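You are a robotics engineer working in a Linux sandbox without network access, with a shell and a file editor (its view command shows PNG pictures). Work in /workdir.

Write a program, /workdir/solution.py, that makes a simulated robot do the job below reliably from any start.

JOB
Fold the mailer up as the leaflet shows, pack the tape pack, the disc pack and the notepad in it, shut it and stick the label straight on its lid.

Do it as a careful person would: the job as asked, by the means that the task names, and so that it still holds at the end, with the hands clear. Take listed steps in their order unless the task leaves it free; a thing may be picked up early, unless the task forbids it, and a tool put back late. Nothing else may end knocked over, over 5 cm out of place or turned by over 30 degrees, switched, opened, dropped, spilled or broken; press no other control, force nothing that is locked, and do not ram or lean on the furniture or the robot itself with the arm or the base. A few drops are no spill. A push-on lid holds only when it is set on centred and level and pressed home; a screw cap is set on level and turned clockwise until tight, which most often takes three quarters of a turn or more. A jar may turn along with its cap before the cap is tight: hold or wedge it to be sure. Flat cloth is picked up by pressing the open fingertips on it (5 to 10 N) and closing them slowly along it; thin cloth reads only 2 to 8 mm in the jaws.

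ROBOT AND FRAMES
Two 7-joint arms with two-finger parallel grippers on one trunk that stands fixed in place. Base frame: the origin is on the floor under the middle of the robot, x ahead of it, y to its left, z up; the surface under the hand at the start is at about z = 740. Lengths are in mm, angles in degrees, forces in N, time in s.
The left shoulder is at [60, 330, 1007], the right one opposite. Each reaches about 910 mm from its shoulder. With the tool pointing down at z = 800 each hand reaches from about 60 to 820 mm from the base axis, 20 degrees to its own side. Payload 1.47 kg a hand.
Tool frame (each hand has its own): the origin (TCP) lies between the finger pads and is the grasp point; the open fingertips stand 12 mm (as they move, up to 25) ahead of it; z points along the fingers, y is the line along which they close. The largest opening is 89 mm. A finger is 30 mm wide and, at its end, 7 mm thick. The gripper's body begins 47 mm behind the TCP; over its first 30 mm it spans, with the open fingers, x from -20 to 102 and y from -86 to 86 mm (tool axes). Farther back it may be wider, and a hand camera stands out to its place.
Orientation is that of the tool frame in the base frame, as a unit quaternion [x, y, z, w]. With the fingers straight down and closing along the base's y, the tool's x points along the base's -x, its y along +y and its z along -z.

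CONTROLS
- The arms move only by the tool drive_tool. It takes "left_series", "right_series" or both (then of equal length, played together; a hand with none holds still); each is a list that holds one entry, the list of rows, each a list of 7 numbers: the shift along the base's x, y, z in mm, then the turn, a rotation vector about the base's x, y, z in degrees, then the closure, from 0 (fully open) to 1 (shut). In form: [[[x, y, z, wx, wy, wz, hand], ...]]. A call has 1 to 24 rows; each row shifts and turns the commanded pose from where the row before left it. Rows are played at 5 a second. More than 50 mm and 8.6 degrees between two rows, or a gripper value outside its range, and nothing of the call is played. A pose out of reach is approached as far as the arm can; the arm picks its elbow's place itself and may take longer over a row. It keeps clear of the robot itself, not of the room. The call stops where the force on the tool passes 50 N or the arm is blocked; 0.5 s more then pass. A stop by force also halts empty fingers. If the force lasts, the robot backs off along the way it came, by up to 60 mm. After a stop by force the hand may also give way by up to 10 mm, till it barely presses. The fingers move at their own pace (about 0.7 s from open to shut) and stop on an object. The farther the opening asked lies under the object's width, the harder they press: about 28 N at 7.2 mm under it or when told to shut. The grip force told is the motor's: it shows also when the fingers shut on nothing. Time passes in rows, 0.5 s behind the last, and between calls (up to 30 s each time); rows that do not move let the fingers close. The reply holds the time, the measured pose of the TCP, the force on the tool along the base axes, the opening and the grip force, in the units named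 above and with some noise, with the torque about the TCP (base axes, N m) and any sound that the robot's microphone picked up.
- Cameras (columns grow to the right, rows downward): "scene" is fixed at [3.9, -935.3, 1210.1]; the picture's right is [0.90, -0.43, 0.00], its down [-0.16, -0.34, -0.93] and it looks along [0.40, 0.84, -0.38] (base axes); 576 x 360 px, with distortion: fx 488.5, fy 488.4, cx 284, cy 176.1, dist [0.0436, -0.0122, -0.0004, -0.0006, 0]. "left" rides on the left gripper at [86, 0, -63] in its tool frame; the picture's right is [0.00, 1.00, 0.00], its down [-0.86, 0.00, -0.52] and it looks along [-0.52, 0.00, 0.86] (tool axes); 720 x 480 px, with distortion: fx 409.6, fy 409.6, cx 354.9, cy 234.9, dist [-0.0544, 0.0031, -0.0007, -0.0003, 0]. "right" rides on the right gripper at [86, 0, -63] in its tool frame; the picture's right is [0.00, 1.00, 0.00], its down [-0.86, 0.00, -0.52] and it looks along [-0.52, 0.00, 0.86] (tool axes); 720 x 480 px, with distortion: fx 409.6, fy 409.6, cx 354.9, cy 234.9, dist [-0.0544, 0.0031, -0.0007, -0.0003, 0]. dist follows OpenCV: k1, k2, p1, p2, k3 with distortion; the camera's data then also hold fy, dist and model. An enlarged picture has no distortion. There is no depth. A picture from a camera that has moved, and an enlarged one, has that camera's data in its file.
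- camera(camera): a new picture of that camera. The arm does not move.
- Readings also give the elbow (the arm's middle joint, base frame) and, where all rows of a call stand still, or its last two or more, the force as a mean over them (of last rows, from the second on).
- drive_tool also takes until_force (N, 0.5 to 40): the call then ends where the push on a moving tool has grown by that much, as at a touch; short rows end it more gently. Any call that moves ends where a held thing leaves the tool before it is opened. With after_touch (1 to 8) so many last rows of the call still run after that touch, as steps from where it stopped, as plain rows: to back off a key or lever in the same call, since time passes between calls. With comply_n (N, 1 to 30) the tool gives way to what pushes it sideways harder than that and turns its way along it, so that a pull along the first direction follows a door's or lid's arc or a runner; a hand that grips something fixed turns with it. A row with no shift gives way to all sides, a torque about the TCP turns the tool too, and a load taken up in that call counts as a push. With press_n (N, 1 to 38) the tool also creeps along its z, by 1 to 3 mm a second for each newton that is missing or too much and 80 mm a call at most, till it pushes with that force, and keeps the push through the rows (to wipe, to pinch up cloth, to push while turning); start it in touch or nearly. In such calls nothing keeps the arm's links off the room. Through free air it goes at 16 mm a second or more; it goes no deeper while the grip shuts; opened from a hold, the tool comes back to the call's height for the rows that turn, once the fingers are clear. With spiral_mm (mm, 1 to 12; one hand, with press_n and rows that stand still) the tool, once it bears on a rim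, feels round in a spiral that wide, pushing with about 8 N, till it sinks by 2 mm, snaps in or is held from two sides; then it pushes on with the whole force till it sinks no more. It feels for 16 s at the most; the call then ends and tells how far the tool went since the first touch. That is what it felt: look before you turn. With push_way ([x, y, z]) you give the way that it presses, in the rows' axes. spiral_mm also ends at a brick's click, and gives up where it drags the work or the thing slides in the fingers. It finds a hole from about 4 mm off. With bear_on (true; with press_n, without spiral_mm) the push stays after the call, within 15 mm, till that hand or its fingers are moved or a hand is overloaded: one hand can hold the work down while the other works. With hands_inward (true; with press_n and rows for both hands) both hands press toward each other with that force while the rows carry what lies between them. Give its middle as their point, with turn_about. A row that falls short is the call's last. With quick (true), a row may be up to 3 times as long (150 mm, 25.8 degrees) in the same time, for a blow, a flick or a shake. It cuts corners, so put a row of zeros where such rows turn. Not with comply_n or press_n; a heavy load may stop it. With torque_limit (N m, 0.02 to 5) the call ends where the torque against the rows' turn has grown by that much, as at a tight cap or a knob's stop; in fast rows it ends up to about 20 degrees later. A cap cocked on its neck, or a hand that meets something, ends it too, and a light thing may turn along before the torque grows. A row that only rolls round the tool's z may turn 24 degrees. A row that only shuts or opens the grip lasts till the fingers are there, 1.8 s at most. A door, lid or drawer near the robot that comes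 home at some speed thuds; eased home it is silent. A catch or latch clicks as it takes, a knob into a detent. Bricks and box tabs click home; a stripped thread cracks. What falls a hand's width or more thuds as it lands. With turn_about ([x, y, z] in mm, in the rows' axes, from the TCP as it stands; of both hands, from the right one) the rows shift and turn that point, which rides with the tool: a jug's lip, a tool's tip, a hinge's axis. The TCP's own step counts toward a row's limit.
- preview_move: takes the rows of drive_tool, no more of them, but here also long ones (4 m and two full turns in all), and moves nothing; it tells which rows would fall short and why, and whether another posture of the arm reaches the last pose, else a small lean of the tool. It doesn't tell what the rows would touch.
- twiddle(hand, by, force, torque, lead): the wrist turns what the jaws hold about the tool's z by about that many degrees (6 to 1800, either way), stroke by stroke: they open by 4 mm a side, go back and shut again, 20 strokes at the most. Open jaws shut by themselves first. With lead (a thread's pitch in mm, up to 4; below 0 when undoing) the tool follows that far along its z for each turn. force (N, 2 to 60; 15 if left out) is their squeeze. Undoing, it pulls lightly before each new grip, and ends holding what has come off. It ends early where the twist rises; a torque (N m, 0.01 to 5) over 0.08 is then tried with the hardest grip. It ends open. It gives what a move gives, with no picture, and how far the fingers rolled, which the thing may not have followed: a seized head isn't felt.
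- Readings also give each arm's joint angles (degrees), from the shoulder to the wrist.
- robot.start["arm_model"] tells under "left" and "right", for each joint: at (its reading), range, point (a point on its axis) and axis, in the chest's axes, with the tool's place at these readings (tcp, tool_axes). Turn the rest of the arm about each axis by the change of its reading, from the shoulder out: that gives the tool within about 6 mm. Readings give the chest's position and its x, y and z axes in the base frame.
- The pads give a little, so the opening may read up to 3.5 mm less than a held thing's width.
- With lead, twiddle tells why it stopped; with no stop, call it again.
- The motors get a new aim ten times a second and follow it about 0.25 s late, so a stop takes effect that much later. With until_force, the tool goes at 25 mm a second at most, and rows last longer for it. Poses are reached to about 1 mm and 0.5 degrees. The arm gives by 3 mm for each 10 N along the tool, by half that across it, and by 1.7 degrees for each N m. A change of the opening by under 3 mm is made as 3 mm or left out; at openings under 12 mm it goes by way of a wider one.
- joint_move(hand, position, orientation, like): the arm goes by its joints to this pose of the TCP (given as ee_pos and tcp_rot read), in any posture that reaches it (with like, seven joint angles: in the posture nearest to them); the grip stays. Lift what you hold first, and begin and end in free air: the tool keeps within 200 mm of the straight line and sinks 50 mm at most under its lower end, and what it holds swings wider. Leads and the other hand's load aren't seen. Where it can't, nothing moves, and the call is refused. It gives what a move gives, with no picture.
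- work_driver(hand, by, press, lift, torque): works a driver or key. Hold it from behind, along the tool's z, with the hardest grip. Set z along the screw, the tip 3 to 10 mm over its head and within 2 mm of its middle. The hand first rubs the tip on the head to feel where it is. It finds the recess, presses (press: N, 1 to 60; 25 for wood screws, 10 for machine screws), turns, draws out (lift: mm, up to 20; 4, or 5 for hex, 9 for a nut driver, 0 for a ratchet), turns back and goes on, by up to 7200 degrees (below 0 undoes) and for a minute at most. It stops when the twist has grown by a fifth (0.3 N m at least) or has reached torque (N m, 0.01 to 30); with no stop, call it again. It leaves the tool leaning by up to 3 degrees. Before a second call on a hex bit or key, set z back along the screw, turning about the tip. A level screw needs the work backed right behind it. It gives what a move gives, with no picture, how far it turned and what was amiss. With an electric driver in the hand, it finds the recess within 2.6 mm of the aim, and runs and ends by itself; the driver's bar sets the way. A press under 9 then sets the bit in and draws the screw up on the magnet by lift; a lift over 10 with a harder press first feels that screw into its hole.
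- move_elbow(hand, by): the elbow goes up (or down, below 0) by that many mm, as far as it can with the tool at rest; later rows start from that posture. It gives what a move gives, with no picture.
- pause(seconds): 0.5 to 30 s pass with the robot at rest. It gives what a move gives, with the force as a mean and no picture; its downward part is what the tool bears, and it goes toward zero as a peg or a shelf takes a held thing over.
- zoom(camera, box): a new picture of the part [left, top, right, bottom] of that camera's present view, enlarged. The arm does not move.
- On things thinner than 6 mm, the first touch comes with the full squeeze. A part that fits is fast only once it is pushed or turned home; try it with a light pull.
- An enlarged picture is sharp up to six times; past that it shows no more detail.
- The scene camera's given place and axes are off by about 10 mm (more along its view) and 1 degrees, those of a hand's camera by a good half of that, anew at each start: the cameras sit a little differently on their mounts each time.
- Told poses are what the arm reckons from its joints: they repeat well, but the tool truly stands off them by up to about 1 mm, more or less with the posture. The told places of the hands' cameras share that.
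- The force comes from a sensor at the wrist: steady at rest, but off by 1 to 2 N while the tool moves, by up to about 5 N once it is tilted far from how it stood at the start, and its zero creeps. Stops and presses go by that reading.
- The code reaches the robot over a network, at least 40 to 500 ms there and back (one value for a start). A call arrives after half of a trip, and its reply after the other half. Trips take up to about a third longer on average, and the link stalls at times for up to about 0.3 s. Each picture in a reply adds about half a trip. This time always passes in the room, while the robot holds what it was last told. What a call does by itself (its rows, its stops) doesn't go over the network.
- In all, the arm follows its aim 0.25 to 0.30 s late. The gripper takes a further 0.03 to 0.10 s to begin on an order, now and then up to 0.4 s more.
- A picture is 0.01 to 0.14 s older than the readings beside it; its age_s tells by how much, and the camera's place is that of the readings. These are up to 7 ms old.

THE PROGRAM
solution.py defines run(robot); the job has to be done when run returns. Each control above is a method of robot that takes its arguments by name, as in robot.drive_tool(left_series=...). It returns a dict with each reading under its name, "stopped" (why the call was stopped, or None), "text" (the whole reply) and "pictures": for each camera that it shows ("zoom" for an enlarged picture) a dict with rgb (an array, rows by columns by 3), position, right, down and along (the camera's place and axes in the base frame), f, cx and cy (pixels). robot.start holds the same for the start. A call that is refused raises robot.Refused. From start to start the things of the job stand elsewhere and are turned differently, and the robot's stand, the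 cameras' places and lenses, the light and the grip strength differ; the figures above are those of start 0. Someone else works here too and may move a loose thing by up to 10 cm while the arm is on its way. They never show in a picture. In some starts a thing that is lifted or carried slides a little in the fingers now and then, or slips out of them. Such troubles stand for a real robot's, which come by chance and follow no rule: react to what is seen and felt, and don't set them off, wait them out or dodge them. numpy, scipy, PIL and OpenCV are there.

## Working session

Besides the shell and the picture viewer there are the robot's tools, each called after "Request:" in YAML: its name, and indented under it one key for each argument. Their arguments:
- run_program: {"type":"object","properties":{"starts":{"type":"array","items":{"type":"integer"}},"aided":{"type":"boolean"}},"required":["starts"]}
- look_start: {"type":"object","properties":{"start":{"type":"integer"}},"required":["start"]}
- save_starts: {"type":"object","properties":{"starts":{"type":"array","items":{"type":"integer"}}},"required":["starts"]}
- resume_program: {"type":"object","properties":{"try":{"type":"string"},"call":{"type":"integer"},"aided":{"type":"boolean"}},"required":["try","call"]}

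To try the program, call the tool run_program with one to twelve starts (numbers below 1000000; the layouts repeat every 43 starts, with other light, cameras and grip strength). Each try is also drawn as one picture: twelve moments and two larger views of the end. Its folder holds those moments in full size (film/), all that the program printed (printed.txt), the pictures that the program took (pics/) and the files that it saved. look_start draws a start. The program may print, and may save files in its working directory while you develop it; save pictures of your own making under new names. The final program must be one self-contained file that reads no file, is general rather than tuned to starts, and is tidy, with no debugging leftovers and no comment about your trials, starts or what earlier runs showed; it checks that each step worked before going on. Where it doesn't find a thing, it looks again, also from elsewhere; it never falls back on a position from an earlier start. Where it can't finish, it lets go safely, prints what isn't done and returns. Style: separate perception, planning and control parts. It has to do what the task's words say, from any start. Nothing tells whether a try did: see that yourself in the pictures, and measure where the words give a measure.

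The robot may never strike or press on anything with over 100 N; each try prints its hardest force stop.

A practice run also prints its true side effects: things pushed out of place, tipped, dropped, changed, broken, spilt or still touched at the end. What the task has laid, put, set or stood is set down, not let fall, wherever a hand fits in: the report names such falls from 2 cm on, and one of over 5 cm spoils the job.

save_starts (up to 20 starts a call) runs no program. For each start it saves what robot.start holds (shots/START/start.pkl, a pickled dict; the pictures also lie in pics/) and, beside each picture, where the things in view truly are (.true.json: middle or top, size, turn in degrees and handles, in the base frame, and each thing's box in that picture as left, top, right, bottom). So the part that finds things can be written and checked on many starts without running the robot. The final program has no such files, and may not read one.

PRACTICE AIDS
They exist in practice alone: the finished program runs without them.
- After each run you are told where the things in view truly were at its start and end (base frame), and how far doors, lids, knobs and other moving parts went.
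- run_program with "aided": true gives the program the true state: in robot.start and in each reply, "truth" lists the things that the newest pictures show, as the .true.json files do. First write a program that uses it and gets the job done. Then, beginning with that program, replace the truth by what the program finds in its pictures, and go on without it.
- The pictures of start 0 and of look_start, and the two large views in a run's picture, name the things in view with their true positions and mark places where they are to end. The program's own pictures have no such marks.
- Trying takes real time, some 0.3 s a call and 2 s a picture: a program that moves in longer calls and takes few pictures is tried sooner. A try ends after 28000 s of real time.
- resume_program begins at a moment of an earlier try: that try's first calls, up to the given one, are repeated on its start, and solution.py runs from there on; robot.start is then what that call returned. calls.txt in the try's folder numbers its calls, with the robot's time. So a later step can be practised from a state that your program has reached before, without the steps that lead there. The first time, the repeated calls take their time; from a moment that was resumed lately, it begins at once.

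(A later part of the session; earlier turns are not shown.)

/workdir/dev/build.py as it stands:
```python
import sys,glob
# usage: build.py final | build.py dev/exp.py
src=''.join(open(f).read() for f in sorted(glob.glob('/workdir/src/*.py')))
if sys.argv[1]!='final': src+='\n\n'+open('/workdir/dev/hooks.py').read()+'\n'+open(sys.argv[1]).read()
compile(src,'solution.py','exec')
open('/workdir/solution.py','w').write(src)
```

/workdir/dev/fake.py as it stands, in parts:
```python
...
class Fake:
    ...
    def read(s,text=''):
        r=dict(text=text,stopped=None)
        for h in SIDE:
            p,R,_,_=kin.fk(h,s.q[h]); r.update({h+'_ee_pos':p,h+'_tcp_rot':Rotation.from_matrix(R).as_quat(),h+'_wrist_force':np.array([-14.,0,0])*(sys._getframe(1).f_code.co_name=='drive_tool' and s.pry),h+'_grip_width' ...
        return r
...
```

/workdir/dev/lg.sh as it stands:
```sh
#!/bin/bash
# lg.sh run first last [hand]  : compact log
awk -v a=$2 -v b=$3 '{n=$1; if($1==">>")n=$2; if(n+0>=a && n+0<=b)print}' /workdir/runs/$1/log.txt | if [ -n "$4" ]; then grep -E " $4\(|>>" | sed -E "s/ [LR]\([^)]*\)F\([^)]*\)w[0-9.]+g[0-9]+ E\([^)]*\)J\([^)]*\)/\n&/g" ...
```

```bash
cd /workdir; cat src/g_shut.py src/h_label.py
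```

```text
# ---------------------------------------------------------------- control: shutting the lid

class Closer(Work):
    """Creases the lid's flap and wings and tucks them into the tray."""

    HINGE_Z = WALL + CARD / 2

    def flap_grip(self, angle, opening=0.0):
        """The pose of the left hand on the flap when that is folded by this angle."""
        upright = self.box.pose(LEFT, (HALF_DEPTH, 64, 228), 270, (0, 66), opening)
        return upright.turned(self.box.point(HALF_DEPTH, 0, self.HINGE_Z + LID), spin(self.box.way(0, -1, 0), angle))

    def crease_flap(self, top=105, rest=50):
        arms, ready = self.arms, self.flap_grip(0, 60)
        arms.move(LEFT, ready.backed(60).shifted(self.box.way(-120, 60, 0)), ready.backed(60))
        arms.move(LEFT, ready, self.flap_grip(0), self.flap_grip(0), speed=80)
        self.must_hold(LEFT, "lid's flap")
        arms.move(LEFT, *map(self.flap_grip, steps(0, top, 6)), speed=80)
        arms.move(LEFT, *map(self.flap_grip, steps(top, rest, 6)), speed=80)
        arms.move(LEFT, self.flap_grip(rest, 50), speed=40)
        arms.move(LEFT, arms.aim[LEFT].backed(110))
        self.folded({"flap": rest})

    def wing_push(self, hand, angle):
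        """The shut fingers on the outside of a wing that is folded by this angle."""
        side, radius = SIDE[hand], 40
        x = HALF_DEPTH - radius * sin(angle) + np.interp(angle, (0, 90, 150), (14, 0, -6))
        y = 92 + radius * cos(angle) + 10 * sin(angle)
        return self.box.pose(hand, (x, side * y, 116), 270, (np.interp(angle, (30, 140), (0, -28)), side * 52))

    def crease_wing(self, hand, top=163):
        arms = self.arms
        start = self.wing_push(hand, 0).shifted(self.box.way(16, 0, 0))
        arms.move(hand, start.backed(70), start)
        arms.move(hand, *[self.wing_push(hand, angle) for angle in steps(0, top, 8)], speed=70)
        arms.wait(8)
        arms.move(hand, *[self.wing_push(hand, angle) for angle in steps(top, 70, 10)], speed=70)
        arms.move(hand, arms.aim[hand].backed(70))
        self.folded({f"{hand} wing": 93})

    def on_lid(self, lid):
        """The point on the lid's outside that the rear finger bears on."""
        radius = LID - 62
        return vec(HALF_DEPTH - radius * sin(lid) + 2 * cos(lid), 0, self.HINGE_Z + radius * cos(lid) + 2 * sin(lid))

    def on_flap(self, lid, flap):
        """The point on the flap's outside that the front finger bears on."""
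        edge = vec(HALF_DEPTH - LID * sin(lid), 0, self.HINGE_Z + LID * cos(lid))
        return edge + 46 * vec(-sin(lid + flap), 0, cos(lid + flap)) + 2 * vec(cos(lid + flap), 0, sin(lid + flap))

    def cage(self, lid, flap=122):
        """The right hand astride lid and flap, which keeps the flap folded well under."""
        front, rear = self.on_flap(lid, flap), self.on_lid(lid)
        span = rear - front
        lean = np.degrees(np.arctan2(-span[2], span[0]))
        return self.box.pose(RIGHT, (front + rear) / 2, 270, (lean, 0), np.linalg.norm(span))

    def tuck_path(self):
        """The right hand's way in three legs: fold the flap under, bring it into the tray, lay the lid down."""
        box, last, first = self.box, self.cage(62), np.clip(self.folds["lid"], 0, 45)
        lean = box.local(box.origin + vec(*last.lean, 0))[0]
        fold = [box.pad_pose(RIGHT, self.on_flap(max(flap - 70, 0) / 8, flap), (1, 0, 0), 270, (22, 0), 62)
                .turned(box.point(HALF_DEPTH, 0, self.HINGE_Z), spin(box.way(0, -1, 0), first)) for flap in steps(30, 112, 8)]
        lower = [self.cage(lid) for lid in steps(first + 12, 62, 4)]
        lay = [box.pad_pose(RIGHT, self.on_lid(lid), (-1, 0, 0), 270, (np.interp(lid, (62, 76), (lean, 0)), 0),
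                            np.interp(lid, (62, 76), (last.opening, 68))) for lid in steps(62, 90, 3)]
        return fold, lower, lay

    def crease_flap_and_wings(self):
        arms = self.arms
        self.check_tray()
        arms.travel(LEFT, self.box.pose(LEFT, (-60, 240, 240), 270))
        self.take_wall(RIGHT)
        if not self.folds.get("flap"):
            self.crease_flap()
        self.crease_wing(LEFT)
        self.leave_wall(RIGHT)
        arms.travel(RIGHT, self.box.pose(RIGHT, (-60, -240, 240), 270))
        self.take_wall(LEFT)
        self.crease_wing(RIGHT)
        self.leave_wall(LEFT)
        arms.park(LEFT)

    def hold_tray(self):
        """Bear on the left wall's outer edge, since the tray is too light to stay put while lid and flap are bent."""
        arms, above = self.arms, self.box.pose(LEFT, (-15, 110, 85), 270, (0, 25))
        arms.travel(LEFT, above.backed(70))
        arms.move(LEFT, above, speed=80)
        self.hold_down(22)
        if arms.aim[LEFT].tip[2] < TABLE + WALL - 10:
            raise Failure("the left hand slipped off the side wall")

    def tuck_in(self):
        arms = self.arms
        self.eyes.check_mailer(RIGHT, ("lid", "flap"))
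        self.hold_tray()
        fold, lower, lay = self.tuck_path()
        arms.travel(RIGHT, fold[0].shifted(0, 0, 40))
        arms.move(RIGHT, *fold, speed=60)
        arms.move(RIGHT, *lower, *lay, speed=50)
        arms.move(RIGHT, arms.aim[RIGHT].shifted(0, 0, 50).but(opening=80), speed=60)
        arms.ease_off(LEFT)
        arms.move(LEFT, arms.aim[LEFT].backed(90))
        arms.park(LEFT)
        self.folded({"lid": 78, "flap": 100})
        self.eyes.check_mailer(RIGHT, ("lid",))
        if self.folds["lid"] < 62:
            raise Failure("the lid's flap did not go into the mailer")

    def shut(self):
        arms = self.arms
        for step in (self.crease_flap_and_wings, self.tuck_in):
            self.insist(step, ("lid", "flap"))
        for force in (12, 16, 20):
            arms.move(RIGHT, self.box.pose(RIGHT, (-40, 0, 130), 180, opening=70))
            arms.move(RIGHT, self.box.pose(RIGHT, (-40, 0, 80), 180, opening=70), speed=30)
            arms.press(RIGHT, [arms.aim[RIGHT]] * 10, (0, 0, -1), force)
            home = arms.aim[RIGHT].tip[2] < TABLE + WALL + CARD
            arms.shift(RIGHT, 0, 0, 40, speed=40)
            self.folded({"lid": 86, "flap": 90})
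            self.eyes.check_mailer(RIGHT, ("lid",))
            if home and self.folds["lid"] > 81:
                self.folded({"lid": 91})
                return
        raise Failure("the lid does not stay shut")


# ---------------------------------------------------------------- control: the label

class Labeller(Work):
    """Peels the label off its feeder by a corner and lays it on the lid.

    A label's frame here has x toward the top of its print.
    """

    LID_TOP, HIGH = 75, TABLE + 430
    slant = 78

    def grip(self, label, opening=0.0):
        """The right hand, lying level and slanted against the label's x, on its overhanging right corner."""
        return label.pose(RIGHT, (-45, -35, 1.5), 270 - self.slant, vec(cos(self.slant), sin(self.slant)) * -87, opening)

    def find(self):
        """The label's frame on its feeder, as seen from close above."""
        eyes = self.eyes
        place = eyes.places[LABEL.name]
        for _ in range(3):
            view = eyes.view(RIGHT, overlook(RIGHT, place.point(42, 90, 220), 270 - self.slant, 0, place.heading + 90))
            if seen := eyes.spot(view, LABEL, place.origin, 40, (FEEDER,)):
                return Frame(seen.origin, seen.heading + 90)
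            place = eyes.search(RIGHT, LABEL, (FEEDER,))
        raise Failure("the label was not found")

    def approach(self):
        """Bring the level hand before the label, and again if that is moved meanwhile. Returns the label's frame."""
        arms, eyes, before = self.arms, self.eyes, None
        for _ in range(3):
            label = self.find()
            self.slant = np.interp(wrap(label.heading), (10, 30), (78, 70))
            ready = self.grip(label, 18).backed(25)
            arms.move(RIGHT, raised(RIGHT, arms.aim[RIGHT].but(opening=18), self.HIGH))
            if not arms.swing(RIGHT, ready.shifted(0, 0, 170), arms.HAND_LEVEL):
                arms.move(RIGHT, ready.shifted(0, 0, 170))
            arms.move(RIGHT, ready.shifted(label.way(20, 0, 70)))
            unmoved = before and np.linalg.norm(before.origin - label.origin) < 5
            if unmoved or eyes.glimpse(eyes.view(RIGHT), LABEL, eyes.places[LABEL.name], 14, 1):
                arms.move(RIGHT, ready.shifted(0, 0, 40), ready)
                return label
            before = label
            self.withdraw()
        raise Failure("the label does not stay in its place")

    def withdraw(self):
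        """Take the level hand up and point it down again."""
        self.arms.move(RIGHT, raised(RIGHT, self.arms.aim[RIGHT], TABLE + 240))
        self.arms.swing(RIGHT, Frame((450, -420, self.HIGH), 0).pose(RIGHT, (0, 0, 0), 270 - self.slant))

    def loosen(self, label):
        """Curl the gripped corner up until it lifts freely. A straight pull would sooner tip the feeder."""
        arms, grip = self.arms, self.grip(label)
        fulcrum, axis = label.point(-31, -40, 1.5), label.way(-0.7, 0.7, 0)
        for curl in (8, 14, 20):
            arms.move(RIGHT, *[grip.turned(fulcrum, spin(axis, angle)) for angle in steps(0, curl, 3)], speed=20)
            arms.move(RIGHT, grip, speed=20)
            resting = arms.force(RIGHT)
            arms.move(RIGHT, grip.shifted(0, 0, 4), speed=10)
            if (resting - arms.force(RIGHT))[2] < 3:
                return

    def peel(self):
        arms, label = self.arms, self.approach()
        grip = self.grip(label)
        arms.move(RIGHT, self.grip(label, 18), speed=40)
        arms.move(RIGHT, grip, grip, grip)
        self.loosen(label)
        path = []
        for z in steps(6, 70, 2):
            ahead = z * z / 60 if z < 20 else 6.7 + 0.6 * (z - 20)
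            path.append(grip.shifted(label.way(0.9 * ahead, 0.4 * ahead, z)))
        arms.move(RIGHT, *path, speed=20)
        arms.shift(RIGHT, 0, 0, 30, speed=50)

    @property
    def goal(self):
        return Frame(self.box.point(0, -20, self.LID_TOP), self.box.heading)

    def laying(self, goal, height):
        """The right hand at this height over the lid, such that the drooping label unrolls onto a goal."""
        grip, slack = self.grip(goal), (height / 52) ** 2
        dip = spin(goal.way(-0.7, 0.7, 0), np.interp(height, (13, 50), (15, 0)))
        return grip.turned(grip.tip, dip).shifted(goal.way(11 * slack, 8 * slack, height))

    def fetch(self):
        """Bring the label over the lid. Returns the goal to aim at, which allows for how it hangs in the fingers."""
        arms, eyes, goal = self.arms, self.eyes, self.goal
        flat = Frame(goal.point(4, 8, 110), goal.heading)
        for _ in range(3):
            self.peel()
            arms.move(RIGHT, self.grip(flat), speed=100)
            view = eyes.view(LEFT, overlook(LEFT, flat.point(0, 22, 220), 90, 25, goal.heading))
            if seen := find_drooping(view, flat, LABEL.size[1::-1], flat.point(-38, -38, 0)):
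                aim = Frame(goal.origin, goal.heading - (seen.heading - flat.heading))
                return Frame(aim.point(-flat.local(seen.origin)), aim.heading)
            arms.park(LEFT)
            self.withdraw()
        raise Failure("the label did not come off its feeder")

    def dabber(self, x, y, height):
        return self.goal.pose(LEFT, (x, y, height), 225, (6, 6))

    def lay(self):
        """Lay the label down, and hold it there while the right hand draws its finger out from under the glue."""
        arms, aim = self.arms, self.fetch()
        arms.move(RIGHT, self.laying(aim, 90), speed=50)
        arms.move(RIGHT, *[self.laying(aim, height) for height in steps(90, 13, 4)], speed=25)
        arms.move(LEFT, self.dabber(28, 42, 92), self.dabber(8, 12, 12))
        self.hold_down(18)
        arms.move(RIGHT, arms.aim[RIGHT].but(opening=14).shifted(0, 0, 7), speed=25)
        arms.shift(RIGHT, aim.way(-29, -29, 0), speed=20)
        arms.ease_off(LEFT)
        arms.move(RIGHT, arms.aim[RIGHT].backed(30).shifted(0, 0, 40), arms.aim[RIGHT].shifted(aim.way(0, -150, 100)))
        self.withdraw()

    def press_on(self):
        for x, y in ((0, -32), (-32, -32), (-32, 0), (-32, 32), (0, 32), (32, 32), (32, 0), (32, -32)):
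            self.arms.move(LEFT, self.dabber(x, y, 22), self.dabber(x, y, 8), speed=120)
            self.arms.touch(LEFT, (0, 0, -16), 5, 25)
            self.arms.move(LEFT, self.dabber(x, y, 22), speed=120)
        view = self.eyes.view(LEFT, overlook(LEFT, self.goal.point(0, 0, 260), 180, CAMERA_TILT, self.box.heading))
        self.arms.park(LEFT)
        label = self.eyes.spot(view, LABEL, self.goal.origin, 60, (self.LID_TOP,))
        if not label:
            raise Failure("the label is not to be seen on the lid")
        if abs(wrap(label.heading + 90 - self.box.heading)) > 5:
            raise Failure("the label sticks askew")
```

```bash
cd /workdir; ls runs | tail -15; W=230 bash dev/lg.sh 083_start105 222 240; echo; W=230 bash dev/lg.sh 083_start110 230 250; echo; W=230 bash dev/lg.sh 083_start123 226 245
```

```text
080_start101
081_start101
082_start101
083_start100
083_start104
083_start105
083_start107
083_start108
083_start110
083_start123
083_start132
083_start95
083_start96
083_start97
083_start98
222 SEE check_tray ag 0.98 err [-1.6  0.8] -0.1 moved 0,0 lid 1/1
222 SPOT lies_inside notepad (array([ 1.1, -1. ]), '0.0')
223 pick* L(59,370,315)F(0,0,0)w88.8g0 E(106,323,1301)J(6,-1,3,102,-10,80,-86)  M(-2,1,1) -0 t0
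224 pick L(60,371,187)F(0,0,1)w74.0g0 E(124,321,1298)J(6,2,3,119,-12,60,-83)  
225 SPOT pick disc pack (array([ 2. , -0.3]), '0.0')
226 pick L(64,403,53)F(0,-1,0)w74.0g0 E(186,330,1277)J(-2,15,6,127,-18,39,-80)  
227 CONF disc pack ('0.88', array([1., 0., 0.]))
228 pick L(64,401,39)F(0,-1,0)w74.0g0 E(195,329,1272)J(-1,17,5,127,-19,38,-78)  
229 pick L(64,401,19)F(1,0,0)w74.0g0 E(207,330,1266)J(-2,20,5,127,-20,34,-77)  
230 pick L(64,401,19)F(1,0,0)w49.6g7 E(207,330,1266)J(-2,20,5,127,-20,34,-77)  
   >> 231 stopped in row 3 (left hand): the held thing left the tool; the commanded pose is now the measured one
231 pick L(64,402,43)F(0,0,0)w46.0g0 E(189,330,1275)J(-2,16,6,127,-18,39,-79)  
232 pick L(64,402,43)F(0,0,0)w46.0g0 E(188,330,1276)J(-2,15,6,127,-18,38,-79)  
233 pack_thing L(64,402,43)F(0,0,0)w66.0g0 E(188,330,1276)J(-2,15,6,127,-18,38,-79)  
234 pack_thing L(64,402,106)F(0,0,0)w66.0g0 E(156,328,1289)J(-3,9,7,125,-15,47,-83)  
235 pick L(63,401,309)F(0,-1,-1)w66.0g0 E(106,325,1301)J(-2,-1,7,102,-10,79,-90)  
236 pick* L(61,373,307)F(1,-1,0)w66.0g0 E(106,322,1301)J(-1,-1,9,102,-10,79,-86)  
237 pick L(60,373,187)F(1,-1,0)w74.4g0 E(124,323,1298)J(-1,2,9,119,-12,60,-82)  
238 SPOT pick disc pack (array([ 1.4, -0.5]), '0.0')
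239 pick L(67,401,54)F(0,0,0)w74.4g0 E(188,329,1276)J(-2,15,6,126,-18,39,-80)  
240 CONF disc pack ('0.88', array([0.5, 0.5, 0. ]))

230 pick L(-14,357,53)F(1,0,0)w73.9g0 E(129,319,1296)J(6,3,4,142,-16,37,-70)  
231 CONF disc pack ('0.86', array([0.5, 0. , 0. ]))
232 pick L(-13,356,39)F(1,0,0)w73.9g0 E(141,318,1293)J(6,6,4,142,-18,35,-68)  
233 pick L(-14,357,18)F(1,0,0)w73.9g0 E(157,316,1288)J(6,9,3,142,-21,31,-66)  
234 pick L(-14,357,18)F(1,0,0)w49.6g9 E(157,316,1288)J(6,9,3,142,-20,31,-66)  
235 pick L(-14,358,42)F(1,0,0)w49.6g9 E(133,319,1295)J(6,4,4,142,-18,36,-68)  
   >> 236 heard: thud | stopped in row 9 (left hand): the held thing left the tool; the commanded pose is now the measured one
236 put L(-33,324,116)F(1,0,0)w46.5g0 E(54,328,1305)J(11,-11,3,145,-9,43,-109)  
237 pack_thing L(-33,324,116)F(1,0,0)w66.4g0 E(54,328,1305)J(11,-11,3,145,-9,43,-109)  
238 pack_thing L(-33,324,180)F(1,1,0)w66.4g0 E(24,335,1302)J(12,-17,3,140,-7,54,-111)  
239 check_tray L(-33,324,310)F(2,0,0)w66.4g0 E(4,340,1299)J(13,-21,3,122,-6,76,-113)  
240 check_tray* L(10,114,317)F(1,0,0)w66.4g0 E(132,290,1293)J(17,6,18,92,-2,82,126)  
241 check_tray L(10,115,324)F(1,0,0)w88.8g0 E(133,291,1293)J(17,6,18,92,-2,83,126)  
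242 SEE check_tray ag 0.98 err [-1.4 -0.5] -0.2 moved 0,1 lid -0/0
242 SPOT lies_inside disc pack None
243 pack_thing* L(-33,318,310)F(1,0,0)w88.8g0 E(10,308,1300)J(-13,-20,11,123,24,79,-98)  M(-1,0,1) -0 t0
244 pack_thing L(-33,318,299)F(1,0,0)w88.8g0 E(11,309,1300)J(-13,-20,11,125,24,78,-99)  
245 SPOT pack_thing disc pack (array([-0.2, -0.5]), '0.0')
246 pick L(-33,319,310)F(1,0,0)w88.8g0 E(10,309,1300)J(-13,-20,10,123,24,79,-98)  
247 pick* L(-41,308,315)F(1,0,0)w88.8g0 E(2,330,1299)J(9,-21,10,122,-7,77,-98)  
248 pick L(-41,307,187)F(1,0,0)w73.9g0 E(20,327,1302)J(9,-17,10,139,-8,57,-94)  
249 SPOT pick disc pack (array([-0.6,  0.8]), '-0.5')
250 pick L(-27,336,53)F(1,0,0)w73.9g0 E(111,318,1300)J(5,0,8,147,-18,32,-89)  

226 CONF notepad ('0.54', array([0., 0., 0.]))
227 pick L(5,309,39)F(0,0,1)w76.3g0 E(165,303,1284)J(12,11,5,134,-15,40,-54)  
228 pick L(4,309,18)F(0,0,1)w76.3g0 E(180,299,1278)J(13,14,4,134,-17,37,-52)  
229 pick L(4,309,19)F(0,0,1)w52.1g17 E(180,299,1278)J(13,14,4,134,-17,37,-52)  
230 pick L(3,309,42)F(0,0,0)w52.1g17 E(159,304,1286)J(12,10,5,134,-15,42,-54)  
   >> 231 stopped in row 8 (left hand): the held thing left the tool; the commanded pose is now the measured one
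231 put L(-13,302,115)F(0,0,1)w47.5g0 E(92,317,1303)J(13,-4,6,137,-10,48,-84)  
232 pack_thing L(-13,302,115)F(0,0,1)w67.7g0 E(92,317,1303)J(13,-4,6,137,-10,48,-84)  
233 pack_thing L(-14,301,179)F(0,0,1)w67.7g0 E(64,323,1305)J(13,-9,6,132,-8,59,-86)  
234 check_tray L(-14,301,309)F(0,0,0)w67.7g0 E(44,329,1304)J(13,-13,6,114,-7,80,-90)  
235 check_tray* L(10,113,318)F(0,0,1)w67.7g0 E(132,286,1292)J(25,6,11,91,-1,83,126)  
236 check_tray L(10,115,324)F(0,0,1)w88.3g0 E(132,286,1293)J(25,6,11,92,-1,82,126)  
237 SEE check_tray ag 0.99 err [ 1.6 -1.1] -0.8 moved 0,0 lid 0/0
237 SPOT lies_inside notepad None
238 pack_thing* L(-13,296,310)F(0,0,1)w88.3g0 E(28,319,1303)J(-6,-16,9,120,23,76,-93)  M(2,-1,1) -1 t0
239 pack_thing L(-14,295,299)F(0,1,1)w88.3g0 E(29,319,1303)J(-6,-16,9,122,23,75,-94)  
240 SPOT pack_thing notepad (array([-0.3,  2.2]), '0.5')
241 pick L(-13,296,311)F(0,0,1)w88.3g0 E(29,319,1303)J(-6,-16,9,120,23,76,-93)  
242 pick* L(-9,272,314)F(0,0,1)w88.3g0 E(61,320,1304)J(13,-9,11,110,-8,82,-74)  
243 pick L(-8,274,178)F(0,0,0)w76.3g0 E(82,316,1304)J(12,-5,10,128,-10,60,-71)  
244 SPOT pick notepad (array([1. , 5.2]), '0.0')
245 pick L(-3,306,46)F(0,0,1)w76.3g0 E(150,307,1290)J(10,8,8,138,-18,37,-67)  
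```

```bash
cd /workdir; python3 dev/build.py final; awk 'length>120{print FILENAME": "FNR": "length}' src/*.py; python3 - <<'E'
import ast,re,collections
s=open('solution.py').read()
t=ast.parse(s)
names=set()
for n in ast.walk(t):
    if isinstance(n,(ast.FunctionDef,ast.ClassDef)): names.add(n.name)
    if isinstance(n,ast.Name) and isinstance(n.ctx,ast.Store): names.add(n.id)
    if isinstance(n,ast.arg): names.add(n.arg)
    if isinstance(n,ast.alias): names.add(n.asname or n.name)
    if isinstance(n,ast.Attribute) and isinstance(n.ctx,ast.Store): names.add(n.attr)
for x in sorted(names):
    if len(re.findall(r'\b'+x+r'\b',s))<2: print('unused',x)
# locals never read
for f in ast.walk(t):
    if isinstance(f,ast.FunctionDef):
        st={n.id for n in ast.walk(f) if isinstance(n,ast.Name) and isinstance(n.ctx,ast.Store)}|{a.arg for a in f.args.args}
        ld={n.id for n in ast.walk(f) if isinstance(n,ast.Name) and isinstance(n.ctx,ast.Load)}
        u=st-ld-{'_','self'}
        if u: print(f.name,u)
E
grep -n "^# ---" solution.py; cat dev/hooks.py | head -150; cat dev/exp.py
```

```text
src/b_card.py: 27: 123
src/c_sight.py: 56: 126
src/c_sight.py: 124: 122
src/c_sight.py: 303: 122
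src/c_tplan.py: 78: 122
src/c_tplan.py: 88: 121
src/d_control.py: 112: 123
src/d_control.py: 134: 132
src/e_fold.py: 29: 121
src/e_fold.py: 65: 121
src/f_pack.py: 28: 124
src/f_pack.py: 37: 124
src/g_shut.py: 64: 126
src/h_label.py: 16: 121
unused FLAP
unused SIDE_PANEL
unused run
11:# ---------------------------------------------------------------- geometry
147:# ---------------------------------------------------------------- the mailer's shape
198:# ---------------------------------------------------------------- the goods and the label
221:# ---------------------------------------------------------------- perception
621:# ---------------------------------------------------------------- planning: what an arm reaches
665:# ---------------------------------------------------------------- planning: where the mailer lies for each step
740:# ---------------------------------------------------------------- control: the arms
925:# ---------------------------------------------------------------- control: looking
1114:# ---------------------------------------------------------------- control: folding the mailer
1429:# ---------------------------------------------------------------- control: packing
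1515:# ---------------------------------------------------------------- control: shutting the lid
1642:# ---------------------------------------------------------------- control: the label
1772:# ---------------------------------------------------------------- the job
import sys,traceback; sys.path.insert(0,'/workdir/dev')
from drv import *
KINDS={k.__name__:k for k in (Pose,Frame,Mailer,Site)}
def plain(o):
    if type(o).__name__ in KINDS: return ('#',type(o).__name__,plain(vars(o)))
    return {k:plain(v) for k,v in o.items()} if isinstance(o,dict) else o
def unplain(o):
    if isinstance(o,tuple) and len(o)==3 and isinstance(o[0],str) and o[0]=='#':
        r=object.__new__(KINDS[o[1]]); r.__dict__.update(unplain(o[2])); return r
    return {k:unplain(v) for k,v in o.items()} if isinstance(o,dict) else o
I=lambda v:','.join('%.0f'%(c+1e-3) for c in v).replace('-0','0')
TN={'front':'front wall','back':'back wall','lid':'lid','flap':'tuck flap','left wing':'left lid wing','right wing':'right lid wing'}
class X:
    """dev context: logs to log.txt, keeps looks, checkpoints after each step"""
    def __init__(s,robot,resume=None,truth=False):
        s.d=Dev(robot); s.log=open('log.txt','w',buffering=1); s.d.log=s.log; s.arms=a=Arms(s.d); s.eyes=e=Eyes(a); s.site=None; s.last={}; s.ms=''; s.next=0; s.use_truth=truth
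        s.cam={k:v for k,v in robot.start['pictures']['scene'].items() if k!='rgb'} if 'scene' in robot.start.get('pictures',{}) else None
        if resume:
            st=pickle.load(open(glob.glob(f'/workdir/runs/{resume[0]}*/ck_{resume[1]}.pkl')[0],'rb')); T=st.pop('T'); st=unplain(st)
            s.d.n=st['n']; s.d.T={**T,**s.d.T}; a.aim=st['aim']; a.bearing=st['bearing']; e.mounts,e.mailer,e.places=st['mounts'],st['mailer'],st['places']; s.site=st['site']; s.next=st['next']; s.cam=st['cam']
        call,view,fit,spot=a.call,e.view,e.fit_mailer,e.spot
        def who():
            fr=sys._getframe(2)
            while fr.f_locals.get('self') in(a,e) or fr.f_code.co_name in('hold_down','hover','traced','kept','fitted','spotted','<listcomp>','<genexpr>'): fr=fr.f_back
            return fr.f_code.co_name[:12]
        def traced(control,**k):
            r=call(control,**k)
            if control in('drive_tool','joint_move','pause','move_elbow'): s.st(who()+{'joint_move':'*','move_elbow':'^'}.get(control,''),[h for h in SIDE if h+'_series' in k or k.get('hand')==h])
            return r
        def kept(hand,pose=None):
            if pose: a.travel(hand,pose)
            p=a.call('camera',camera=hand)['pictures'][hand]
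            pickle.dump(dict(pic=p,hand=hand,tag=who(),T=s.d.T,seen=s.d.seen,mounts=e.mounts,mailer=plain(e.mailer),reading={k:v for k,v in a.reading.items() if k not in('pictures','truth')}),open('look_%03d_%s.pkl'%(s.d.n,who()),'wb'))
            return View(p,hand,e.mounts[hand],a.width(hand))
        def fitted(v,free=(),*r,**k):
            m=fit(v,free,*r,**k); T=s.d.T; t=s.true_frame()
            if t:
                s.say(s.d.n,'SEE',who(),'ag %.2f'%m.agreement,'err',m.frame.local(t.origin)[:2],'%.1f'%wrap(t.heading-m.frame.heading),'moved',I(e.mailer.frame.local(m.frame.origin)[:2]),*['%s %.0f/%.0f'%(n,m.folds[n],T.get('mailer '+TN[n],{}).get('now',-99)) for n in free if n in TN])
                if s.use_truth: m=Mailer(t,{**e.mailer.folds,**{n:T['mailer '+TN[n]]['now'] for n in free if 'mailer '+TN[n] in T}},1)
            else: s.say(s.d.n,'SEE',who(),'ag %.2f'%m.agreement,'moved',I(e.mailer.frame.local(m.frame.origin)[:2]),*['%s %.0f'%(n,m.folds[n]) for n in free])
            return m
        def spotted(v,thing,*r):
            p=spot(v,thing,*r); t=s.d.T.get(thing.name)
            s.say(s.d.n,'SPOT',who(),thing.name,p and ((p.origin[:2]-t['centre'][:2],'%.1f'%wrap(p.heading-t['yaw'])) if t else (I(e.mailer.frame.local(p.origin)),'%.1f'%wrap(p.heading-e.mailer.frame.heading))))
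            return p
        def confirmed(v,thing,*r):
            p=conf(v,thing,*r); s.say(s.d.n,'CONF',thing.name,p and ('%.2f'%confirm_thing(v,thing,p)[0],e.places[thing.name].local(p.origin))); return p
        conf=e.confirm; gl=e.glimpse
        def glimpsed(v,thing,f,*r):
            p=gl(v,thing,f,*r); s.say(s.d.n,'GLIMPSE',p and (f.local(p.origin)[:2],'%.1f'%wrap(p.heading-f.heading))); return p
        e.glimpse=glimpsed
        global find_drooping
        fd=find_drooping
        def drooping(v,f,*r):
            p=fd(v,f,*r); s.say(s.d.n,'GLIMPSE droop',p and (f.local(p.origin)[:2],'%.1f'%wrap(p.heading-f.heading))); return p
        find_drooping=drooping
        lg=a.let_go
        def letgo(h): s.say(s.d.n,'RETRY',h,sys.exc_info()[1]); lg(h)
        a.let_go=letgo
        a.call,e.view,e.fit_mailer,e.spot,e.confirm=traced,kept,fitted,spotted,confirmed
    def say(s,*t): print(*t,file=s.log)
    @property
    def M(s): return s.eyes.mailer.frame if s.eyes.mailer else Frame((0,0,740),0)
    def ck(s,tag):
        e=s.eyes; pickle.dump(dict(T=s.d.T,**plain(dict(n=s.d.n,aim=s.arms.aim,bearing=s.arms.bearing,mounts=e.mounts,mailer=e.mailer,places=e.places,site=s.site,next=s.next,cam=s.cam))),open(f'ck_{tag}.pkl','wb')); s.say('CK',tag,s.d.n,'t',s.arms.reading['time'],'box',I(s.M.origin[:2]),'%.0f'%s.M.heading)
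    def true_frame(s):
        m=s.d.T.get('mailer'); return m and Frame((m['centre'][0],m['centre'][1],740),m['yaw']+90)
    def st(s,tag='',hands=(LEFT,RIGHT)):
        a=s.arms; M=s.M; m=s.d.T.get('mailer'); new=[]
        hs=' '.join(f"{h[0].upper()}({I(M.local(a.measured(h).tip))})F({I(about_z(-M.heading).apply(a.force(h)))})w{a.width(h):.1f}g{a.reading[h+'_grasp_force']:.0f} E({I(a.reading[h+'_elbow'])})J({I(a.reading[h+'_joint angles'])})" for h in hands)
        ms=f"M({I(M.local(m['centre']))}) {m['yaw']+90-M.heading:.0f} t{m['tilt']}" if m else ''
        an=dict(re.split('[=?]',t) for t in angles(s.d).split())
        for k in {**s.last,**an}:
            v=float(an.get(k,0))
            if abs(v-s.last.get(k,0))>=2: new.append('%s=%.0f'%(k,v)); s.last[k]=v
        if ms==s.ms: ms=''
        else: s.ms=ms
        s.say(f"{s.d.n} {tag} {hs} {' '.join(new)} {ms}")
    def snap(s,tag='',size=260,at=(0,0,60)):
        c=s.cam; v=s.M.point(at)-c['position']; z=v@c['along']; u=c['cx']+c['f']*(v@c['right'])/z; w=c['cy']+c['f']*(v@c['down'])/z; r=min(size*c['f']/z,287)
        u=np.clip(u,r,576-r); w=np.clip(w,r*.625,360-r*.625)
        s.save(s.arms.call('zoom',camera='scene',box=[int(u-r),int(w-r*.625),int(u+r),int(w+r*.625)])['pictures']['zoom']['rgb'],tag)
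    def hand(s,h,tag=''): s.save(s.arms.call('camera',camera=h)['pictures'][h]['rgb'],tag)
    def save(s,im,tag):
        im=cv2.resize(np.ascontiguousarray(im[...,::-1]),(576,360),interpolation=cv2.INTER_AREA); cv2.putText(im,f'{s.d.n} {tag}',(4,18),0,.6,(0,255,255),2)
        s.d.k+=1; cv2.imwrite('dbg_%02d.png'%s.d.k,im)
    def go(s,last=99):
        try:
            if not s.site: s.site=take_stock(s.arms,s.eyes); s.say('mounts',s.eyes.mounts,'ag',s.eyes.mailer.agreement); s.ck('0')
            for k,step in list(enumerate(sum(job(s.arms,s.eyes,s.site),())))[s.next:last]:
                s.say('==',step.__name__); step(); s.next=k+1; s.ck(str(k+1))
            print('DONE',s.next); return True
        except Exception as err:
            tb=traceback.extract_tb(err.__traceback__); print('FAILED',s.d.n,type(err).__name__,err,[f.name for f in tb][1:]); s.say('FAILED',err,traceback.format_exc() if not isinstance(err,Failure) else ''); s.snap('fail',200)
def run(robot): X(robot).go()
```

```bash
cd /workdir; ls runs/083_start100 | grep look; cat dev/fits.py | head -40; grep -n "fold_ear " runs/083_start100/log.txt | cut -c1-220 | head -30
```

```text
look_004_take_stock.pkl
look_006_take_stock.pkl
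look_009_take_stock.pkl
look_012_take_stock.pkl
look_016_take_stock.pkl
look_020_take_stock.pkl
look_023_take_stock.pkl
look_027_take_stock.pkl
look_031_take_stock.pkl
look_038_lift_front_w.pkl
look_040_lift_front_w.pkl
look_042_lift_front_w.pkl
look_062_take_up_fron.pkl
look_095_stand_up_wal.pkl
look_104_fold_ears.pkl
look_126_fold_right_e.pkl
look_135_fold_ears.pkl
look_163_fold_left_si.pkl
look_181_fold_right_s.pkl
look_206_check_tray.pkl
look_209_pick.pkl
look_211_pick.pkl
look_226_check_tray.pkl
look_229_pick.pkl
look_231_pick.pkl
look_246_check_tray.pkl
look_249_pick.pkl
look_251_pick.pkl
look_265_check_tray.pkl
look_267_check_tray.pkl
look_307_tuck_in.pkl
look_326_tuck_in.pkl
look_335_shut.pkl
look_338_find.pkl
look_342_approach.pkl
look_355_fetch.pkl
look_394_press_on.pkl
exec(open('dev/see.py').read())
def unp(m): f=m[2]['frame'][2]; return Mailer(Frame(f['origin'],f['heading']),m[2]['folds'])
FREE={'fold_ears':('back','lid'),'check_tray':('lid',),'fold_left_si':('back','lid'),'fold_right_s':('back','lid'),'fold_right_e':('front','back','lid'),'stand_up_wal':('front','back','lid'),'tuck_in':('lid',),'shut':('lid',),'crease_flap_':('lid','flap')}
def refit(f):
    d=pickle.load(open(f,'rb')); v=mk(d); e=Eyes(None); e.mailer=unp(d['mailer']); return d,v,e.fit_mailer(v,FREE.get(d['tag'],()),(0,-25,25))
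if __name__=='__main__':
    ims=[]
    for a in sys.argv[1:]:
        r,n=a.split(':'); f=glob.glob(f'runs/{r}/look_{int(n):03d}_*')[0]; d,v,m=refit(f)
        im=draw(v,None,text='%s %.2f'%(a,m.agreement)); fa,ix,nm,ed=outline_edges(v,m,v.mount,4); P=v.pixels(np.concatenate(m.placed(RIMS),1)[fa,ix,0]); ok=abs((P*nm).sum(1)-ed)<2.5
        for p,o in zip(P,ok): cv2.circle(im,tuple(p.astype(int)),2,(0,255,0) if o else (255,0,0),-1)
        ims.append(im[:400,100:620]); print(a,{k[7:]:t['now'] for k,t in d['T'].items() if 'now' in t and abs(t['now'])>2},{k:round(x) for k,x in m.folds.items()})
    sheet(ims,2,1.2)
112:106 fold_ear R(104,-189,63)F(0,0,1)w0.0g16 E(245,-396,1231)J(-22,31,10,110,57,57,-40) rBE=-7 
113:107 fold_ear R(17,-117,21)F(1,0,1)w0.0g16 E(204,-361,1266)J(-18,20,18,135,81,36,-50) B=92 rBE=84 M(-1,1,2) -0 t0
114:108 fold_ear R(37,-57,22)F(-1,0,0)w0.0g16 E(209,-328,1265)J(-7,20,23,132,105,17,-23) B=76 rBE=150 M(0,1,2) 1 t0
115:109 fold_ear  B=73 
116:110 fold_ear R(18,-116,22)F(0,0,0)w0.0g16 E(205,-360,1265)J(-18,20,17,135,80,37,-49) rBE=86 M(-1,0,2) -0 t0
117:111 fold_ear R(-12,-182,93)F(1,0,1)w0.0g17 E(133,-351,1295)J(-24,5,11,141,66,49,-40)  
118:112 fold_ear R(-103,-140,100)F(0,0,1)w0.0g16 E(13,-286,1298)J(-21,-21,28,157,48,39,13)  
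119:113 fold_ear R(-13,-118,20)F(-1,-1,0)w0.0g16 E(182,-345,1278)J(-17,15,24,138,43,28,12) rFE=85 M(-1,1,2) 1 t0
120:114 fold_ear R(-23,-72,19)F(0,0,0)w0.0g16 E(183,-334,1278)J(-12,15,26,138,43,25,18) rFE=144 M(-2,0,2) -0 t0
121:115 fold_ear   
122:116 fold_ear R(-13,-118,21)F(0,0,0)w0.0g16 E(182,-345,1278)J(-17,15,23,137,43,28,12) rFE=86 M(-1,0,2) -0 t0
123:117 fold_ear R(-22,-160,110)F(0,0,0)w0.0g16 E(109,-331,1301)J(-21,-1,19,137,37,45,16) rFE=82 
145:137 fold_ear L(105,189,62)F(1,-2,-1)w0.0g16 E(248,311,1237)J(1,30,16,115,77,36,-36)  M(2,-1,1) 0 t0
146:138 fold_ear L(17,117,22)F(1,-1,0)w0.0g16 E(236,276,1241)J(10,29,26,122,114,14,-55) lBE=83 M(1,-1,2) 0 t0
147:139 fold_ear L(37,58,23)F(0,-2,0)w0.0g16 E(232,207,1216)J(33,35,12,104,141,0,-36) lBE=146 M(2,-2,2) -1 t0
148:140 fold_ear   
149:141 fold_ear L(17,117,22)F(1,-1,-1)w0.0g16 E(238,279,1240)J(9,29,27,122,113,15,-55) lBE=84 M(1,-2,2) -1 t0
150:142 fold_ear L(-11,182,92)F(0,-1,-1)w0.0g16 E(146,305,1291)J(0,8,29,138,97,23,-36)  
151:143 fold_ear L(-103,140,100)F(0,-1,0)w0.0g16 E(84,293,1301)J(0,-2,45,146,30,17,63)  
152:144 fold_ear L(-14,119,20)F(0,0,0)w0.0g16 E(238,303,1244)J(-2,29,37,129,9,10,67) lFE=80 M(2,-3,1) -1 t0
153:145 fold_ear L(-23,72,20)F(1,0,-1)w0.0g17 E(242,277,1236)J(8,31,33,124,8,11,72) lFE=144 M(1,-3,2) -1 t0
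154:146 fold_ear   M(1,-2,2) -1 t0
155:147 fold_ear L(-14,117,20)F(1,-1,0)w0.0g17 E(239,304,1243)J(-2,29,38,129,10,11,65) lFE=83 M(1,-2,1) -1 t0
156:148 fold_ear L(-22,161,111)F(0,-1,-1)w0.0g17 E(152,321,1290)J(-21,10,53,133,25,26,55)  M(0,-2,1) -1 t0
```

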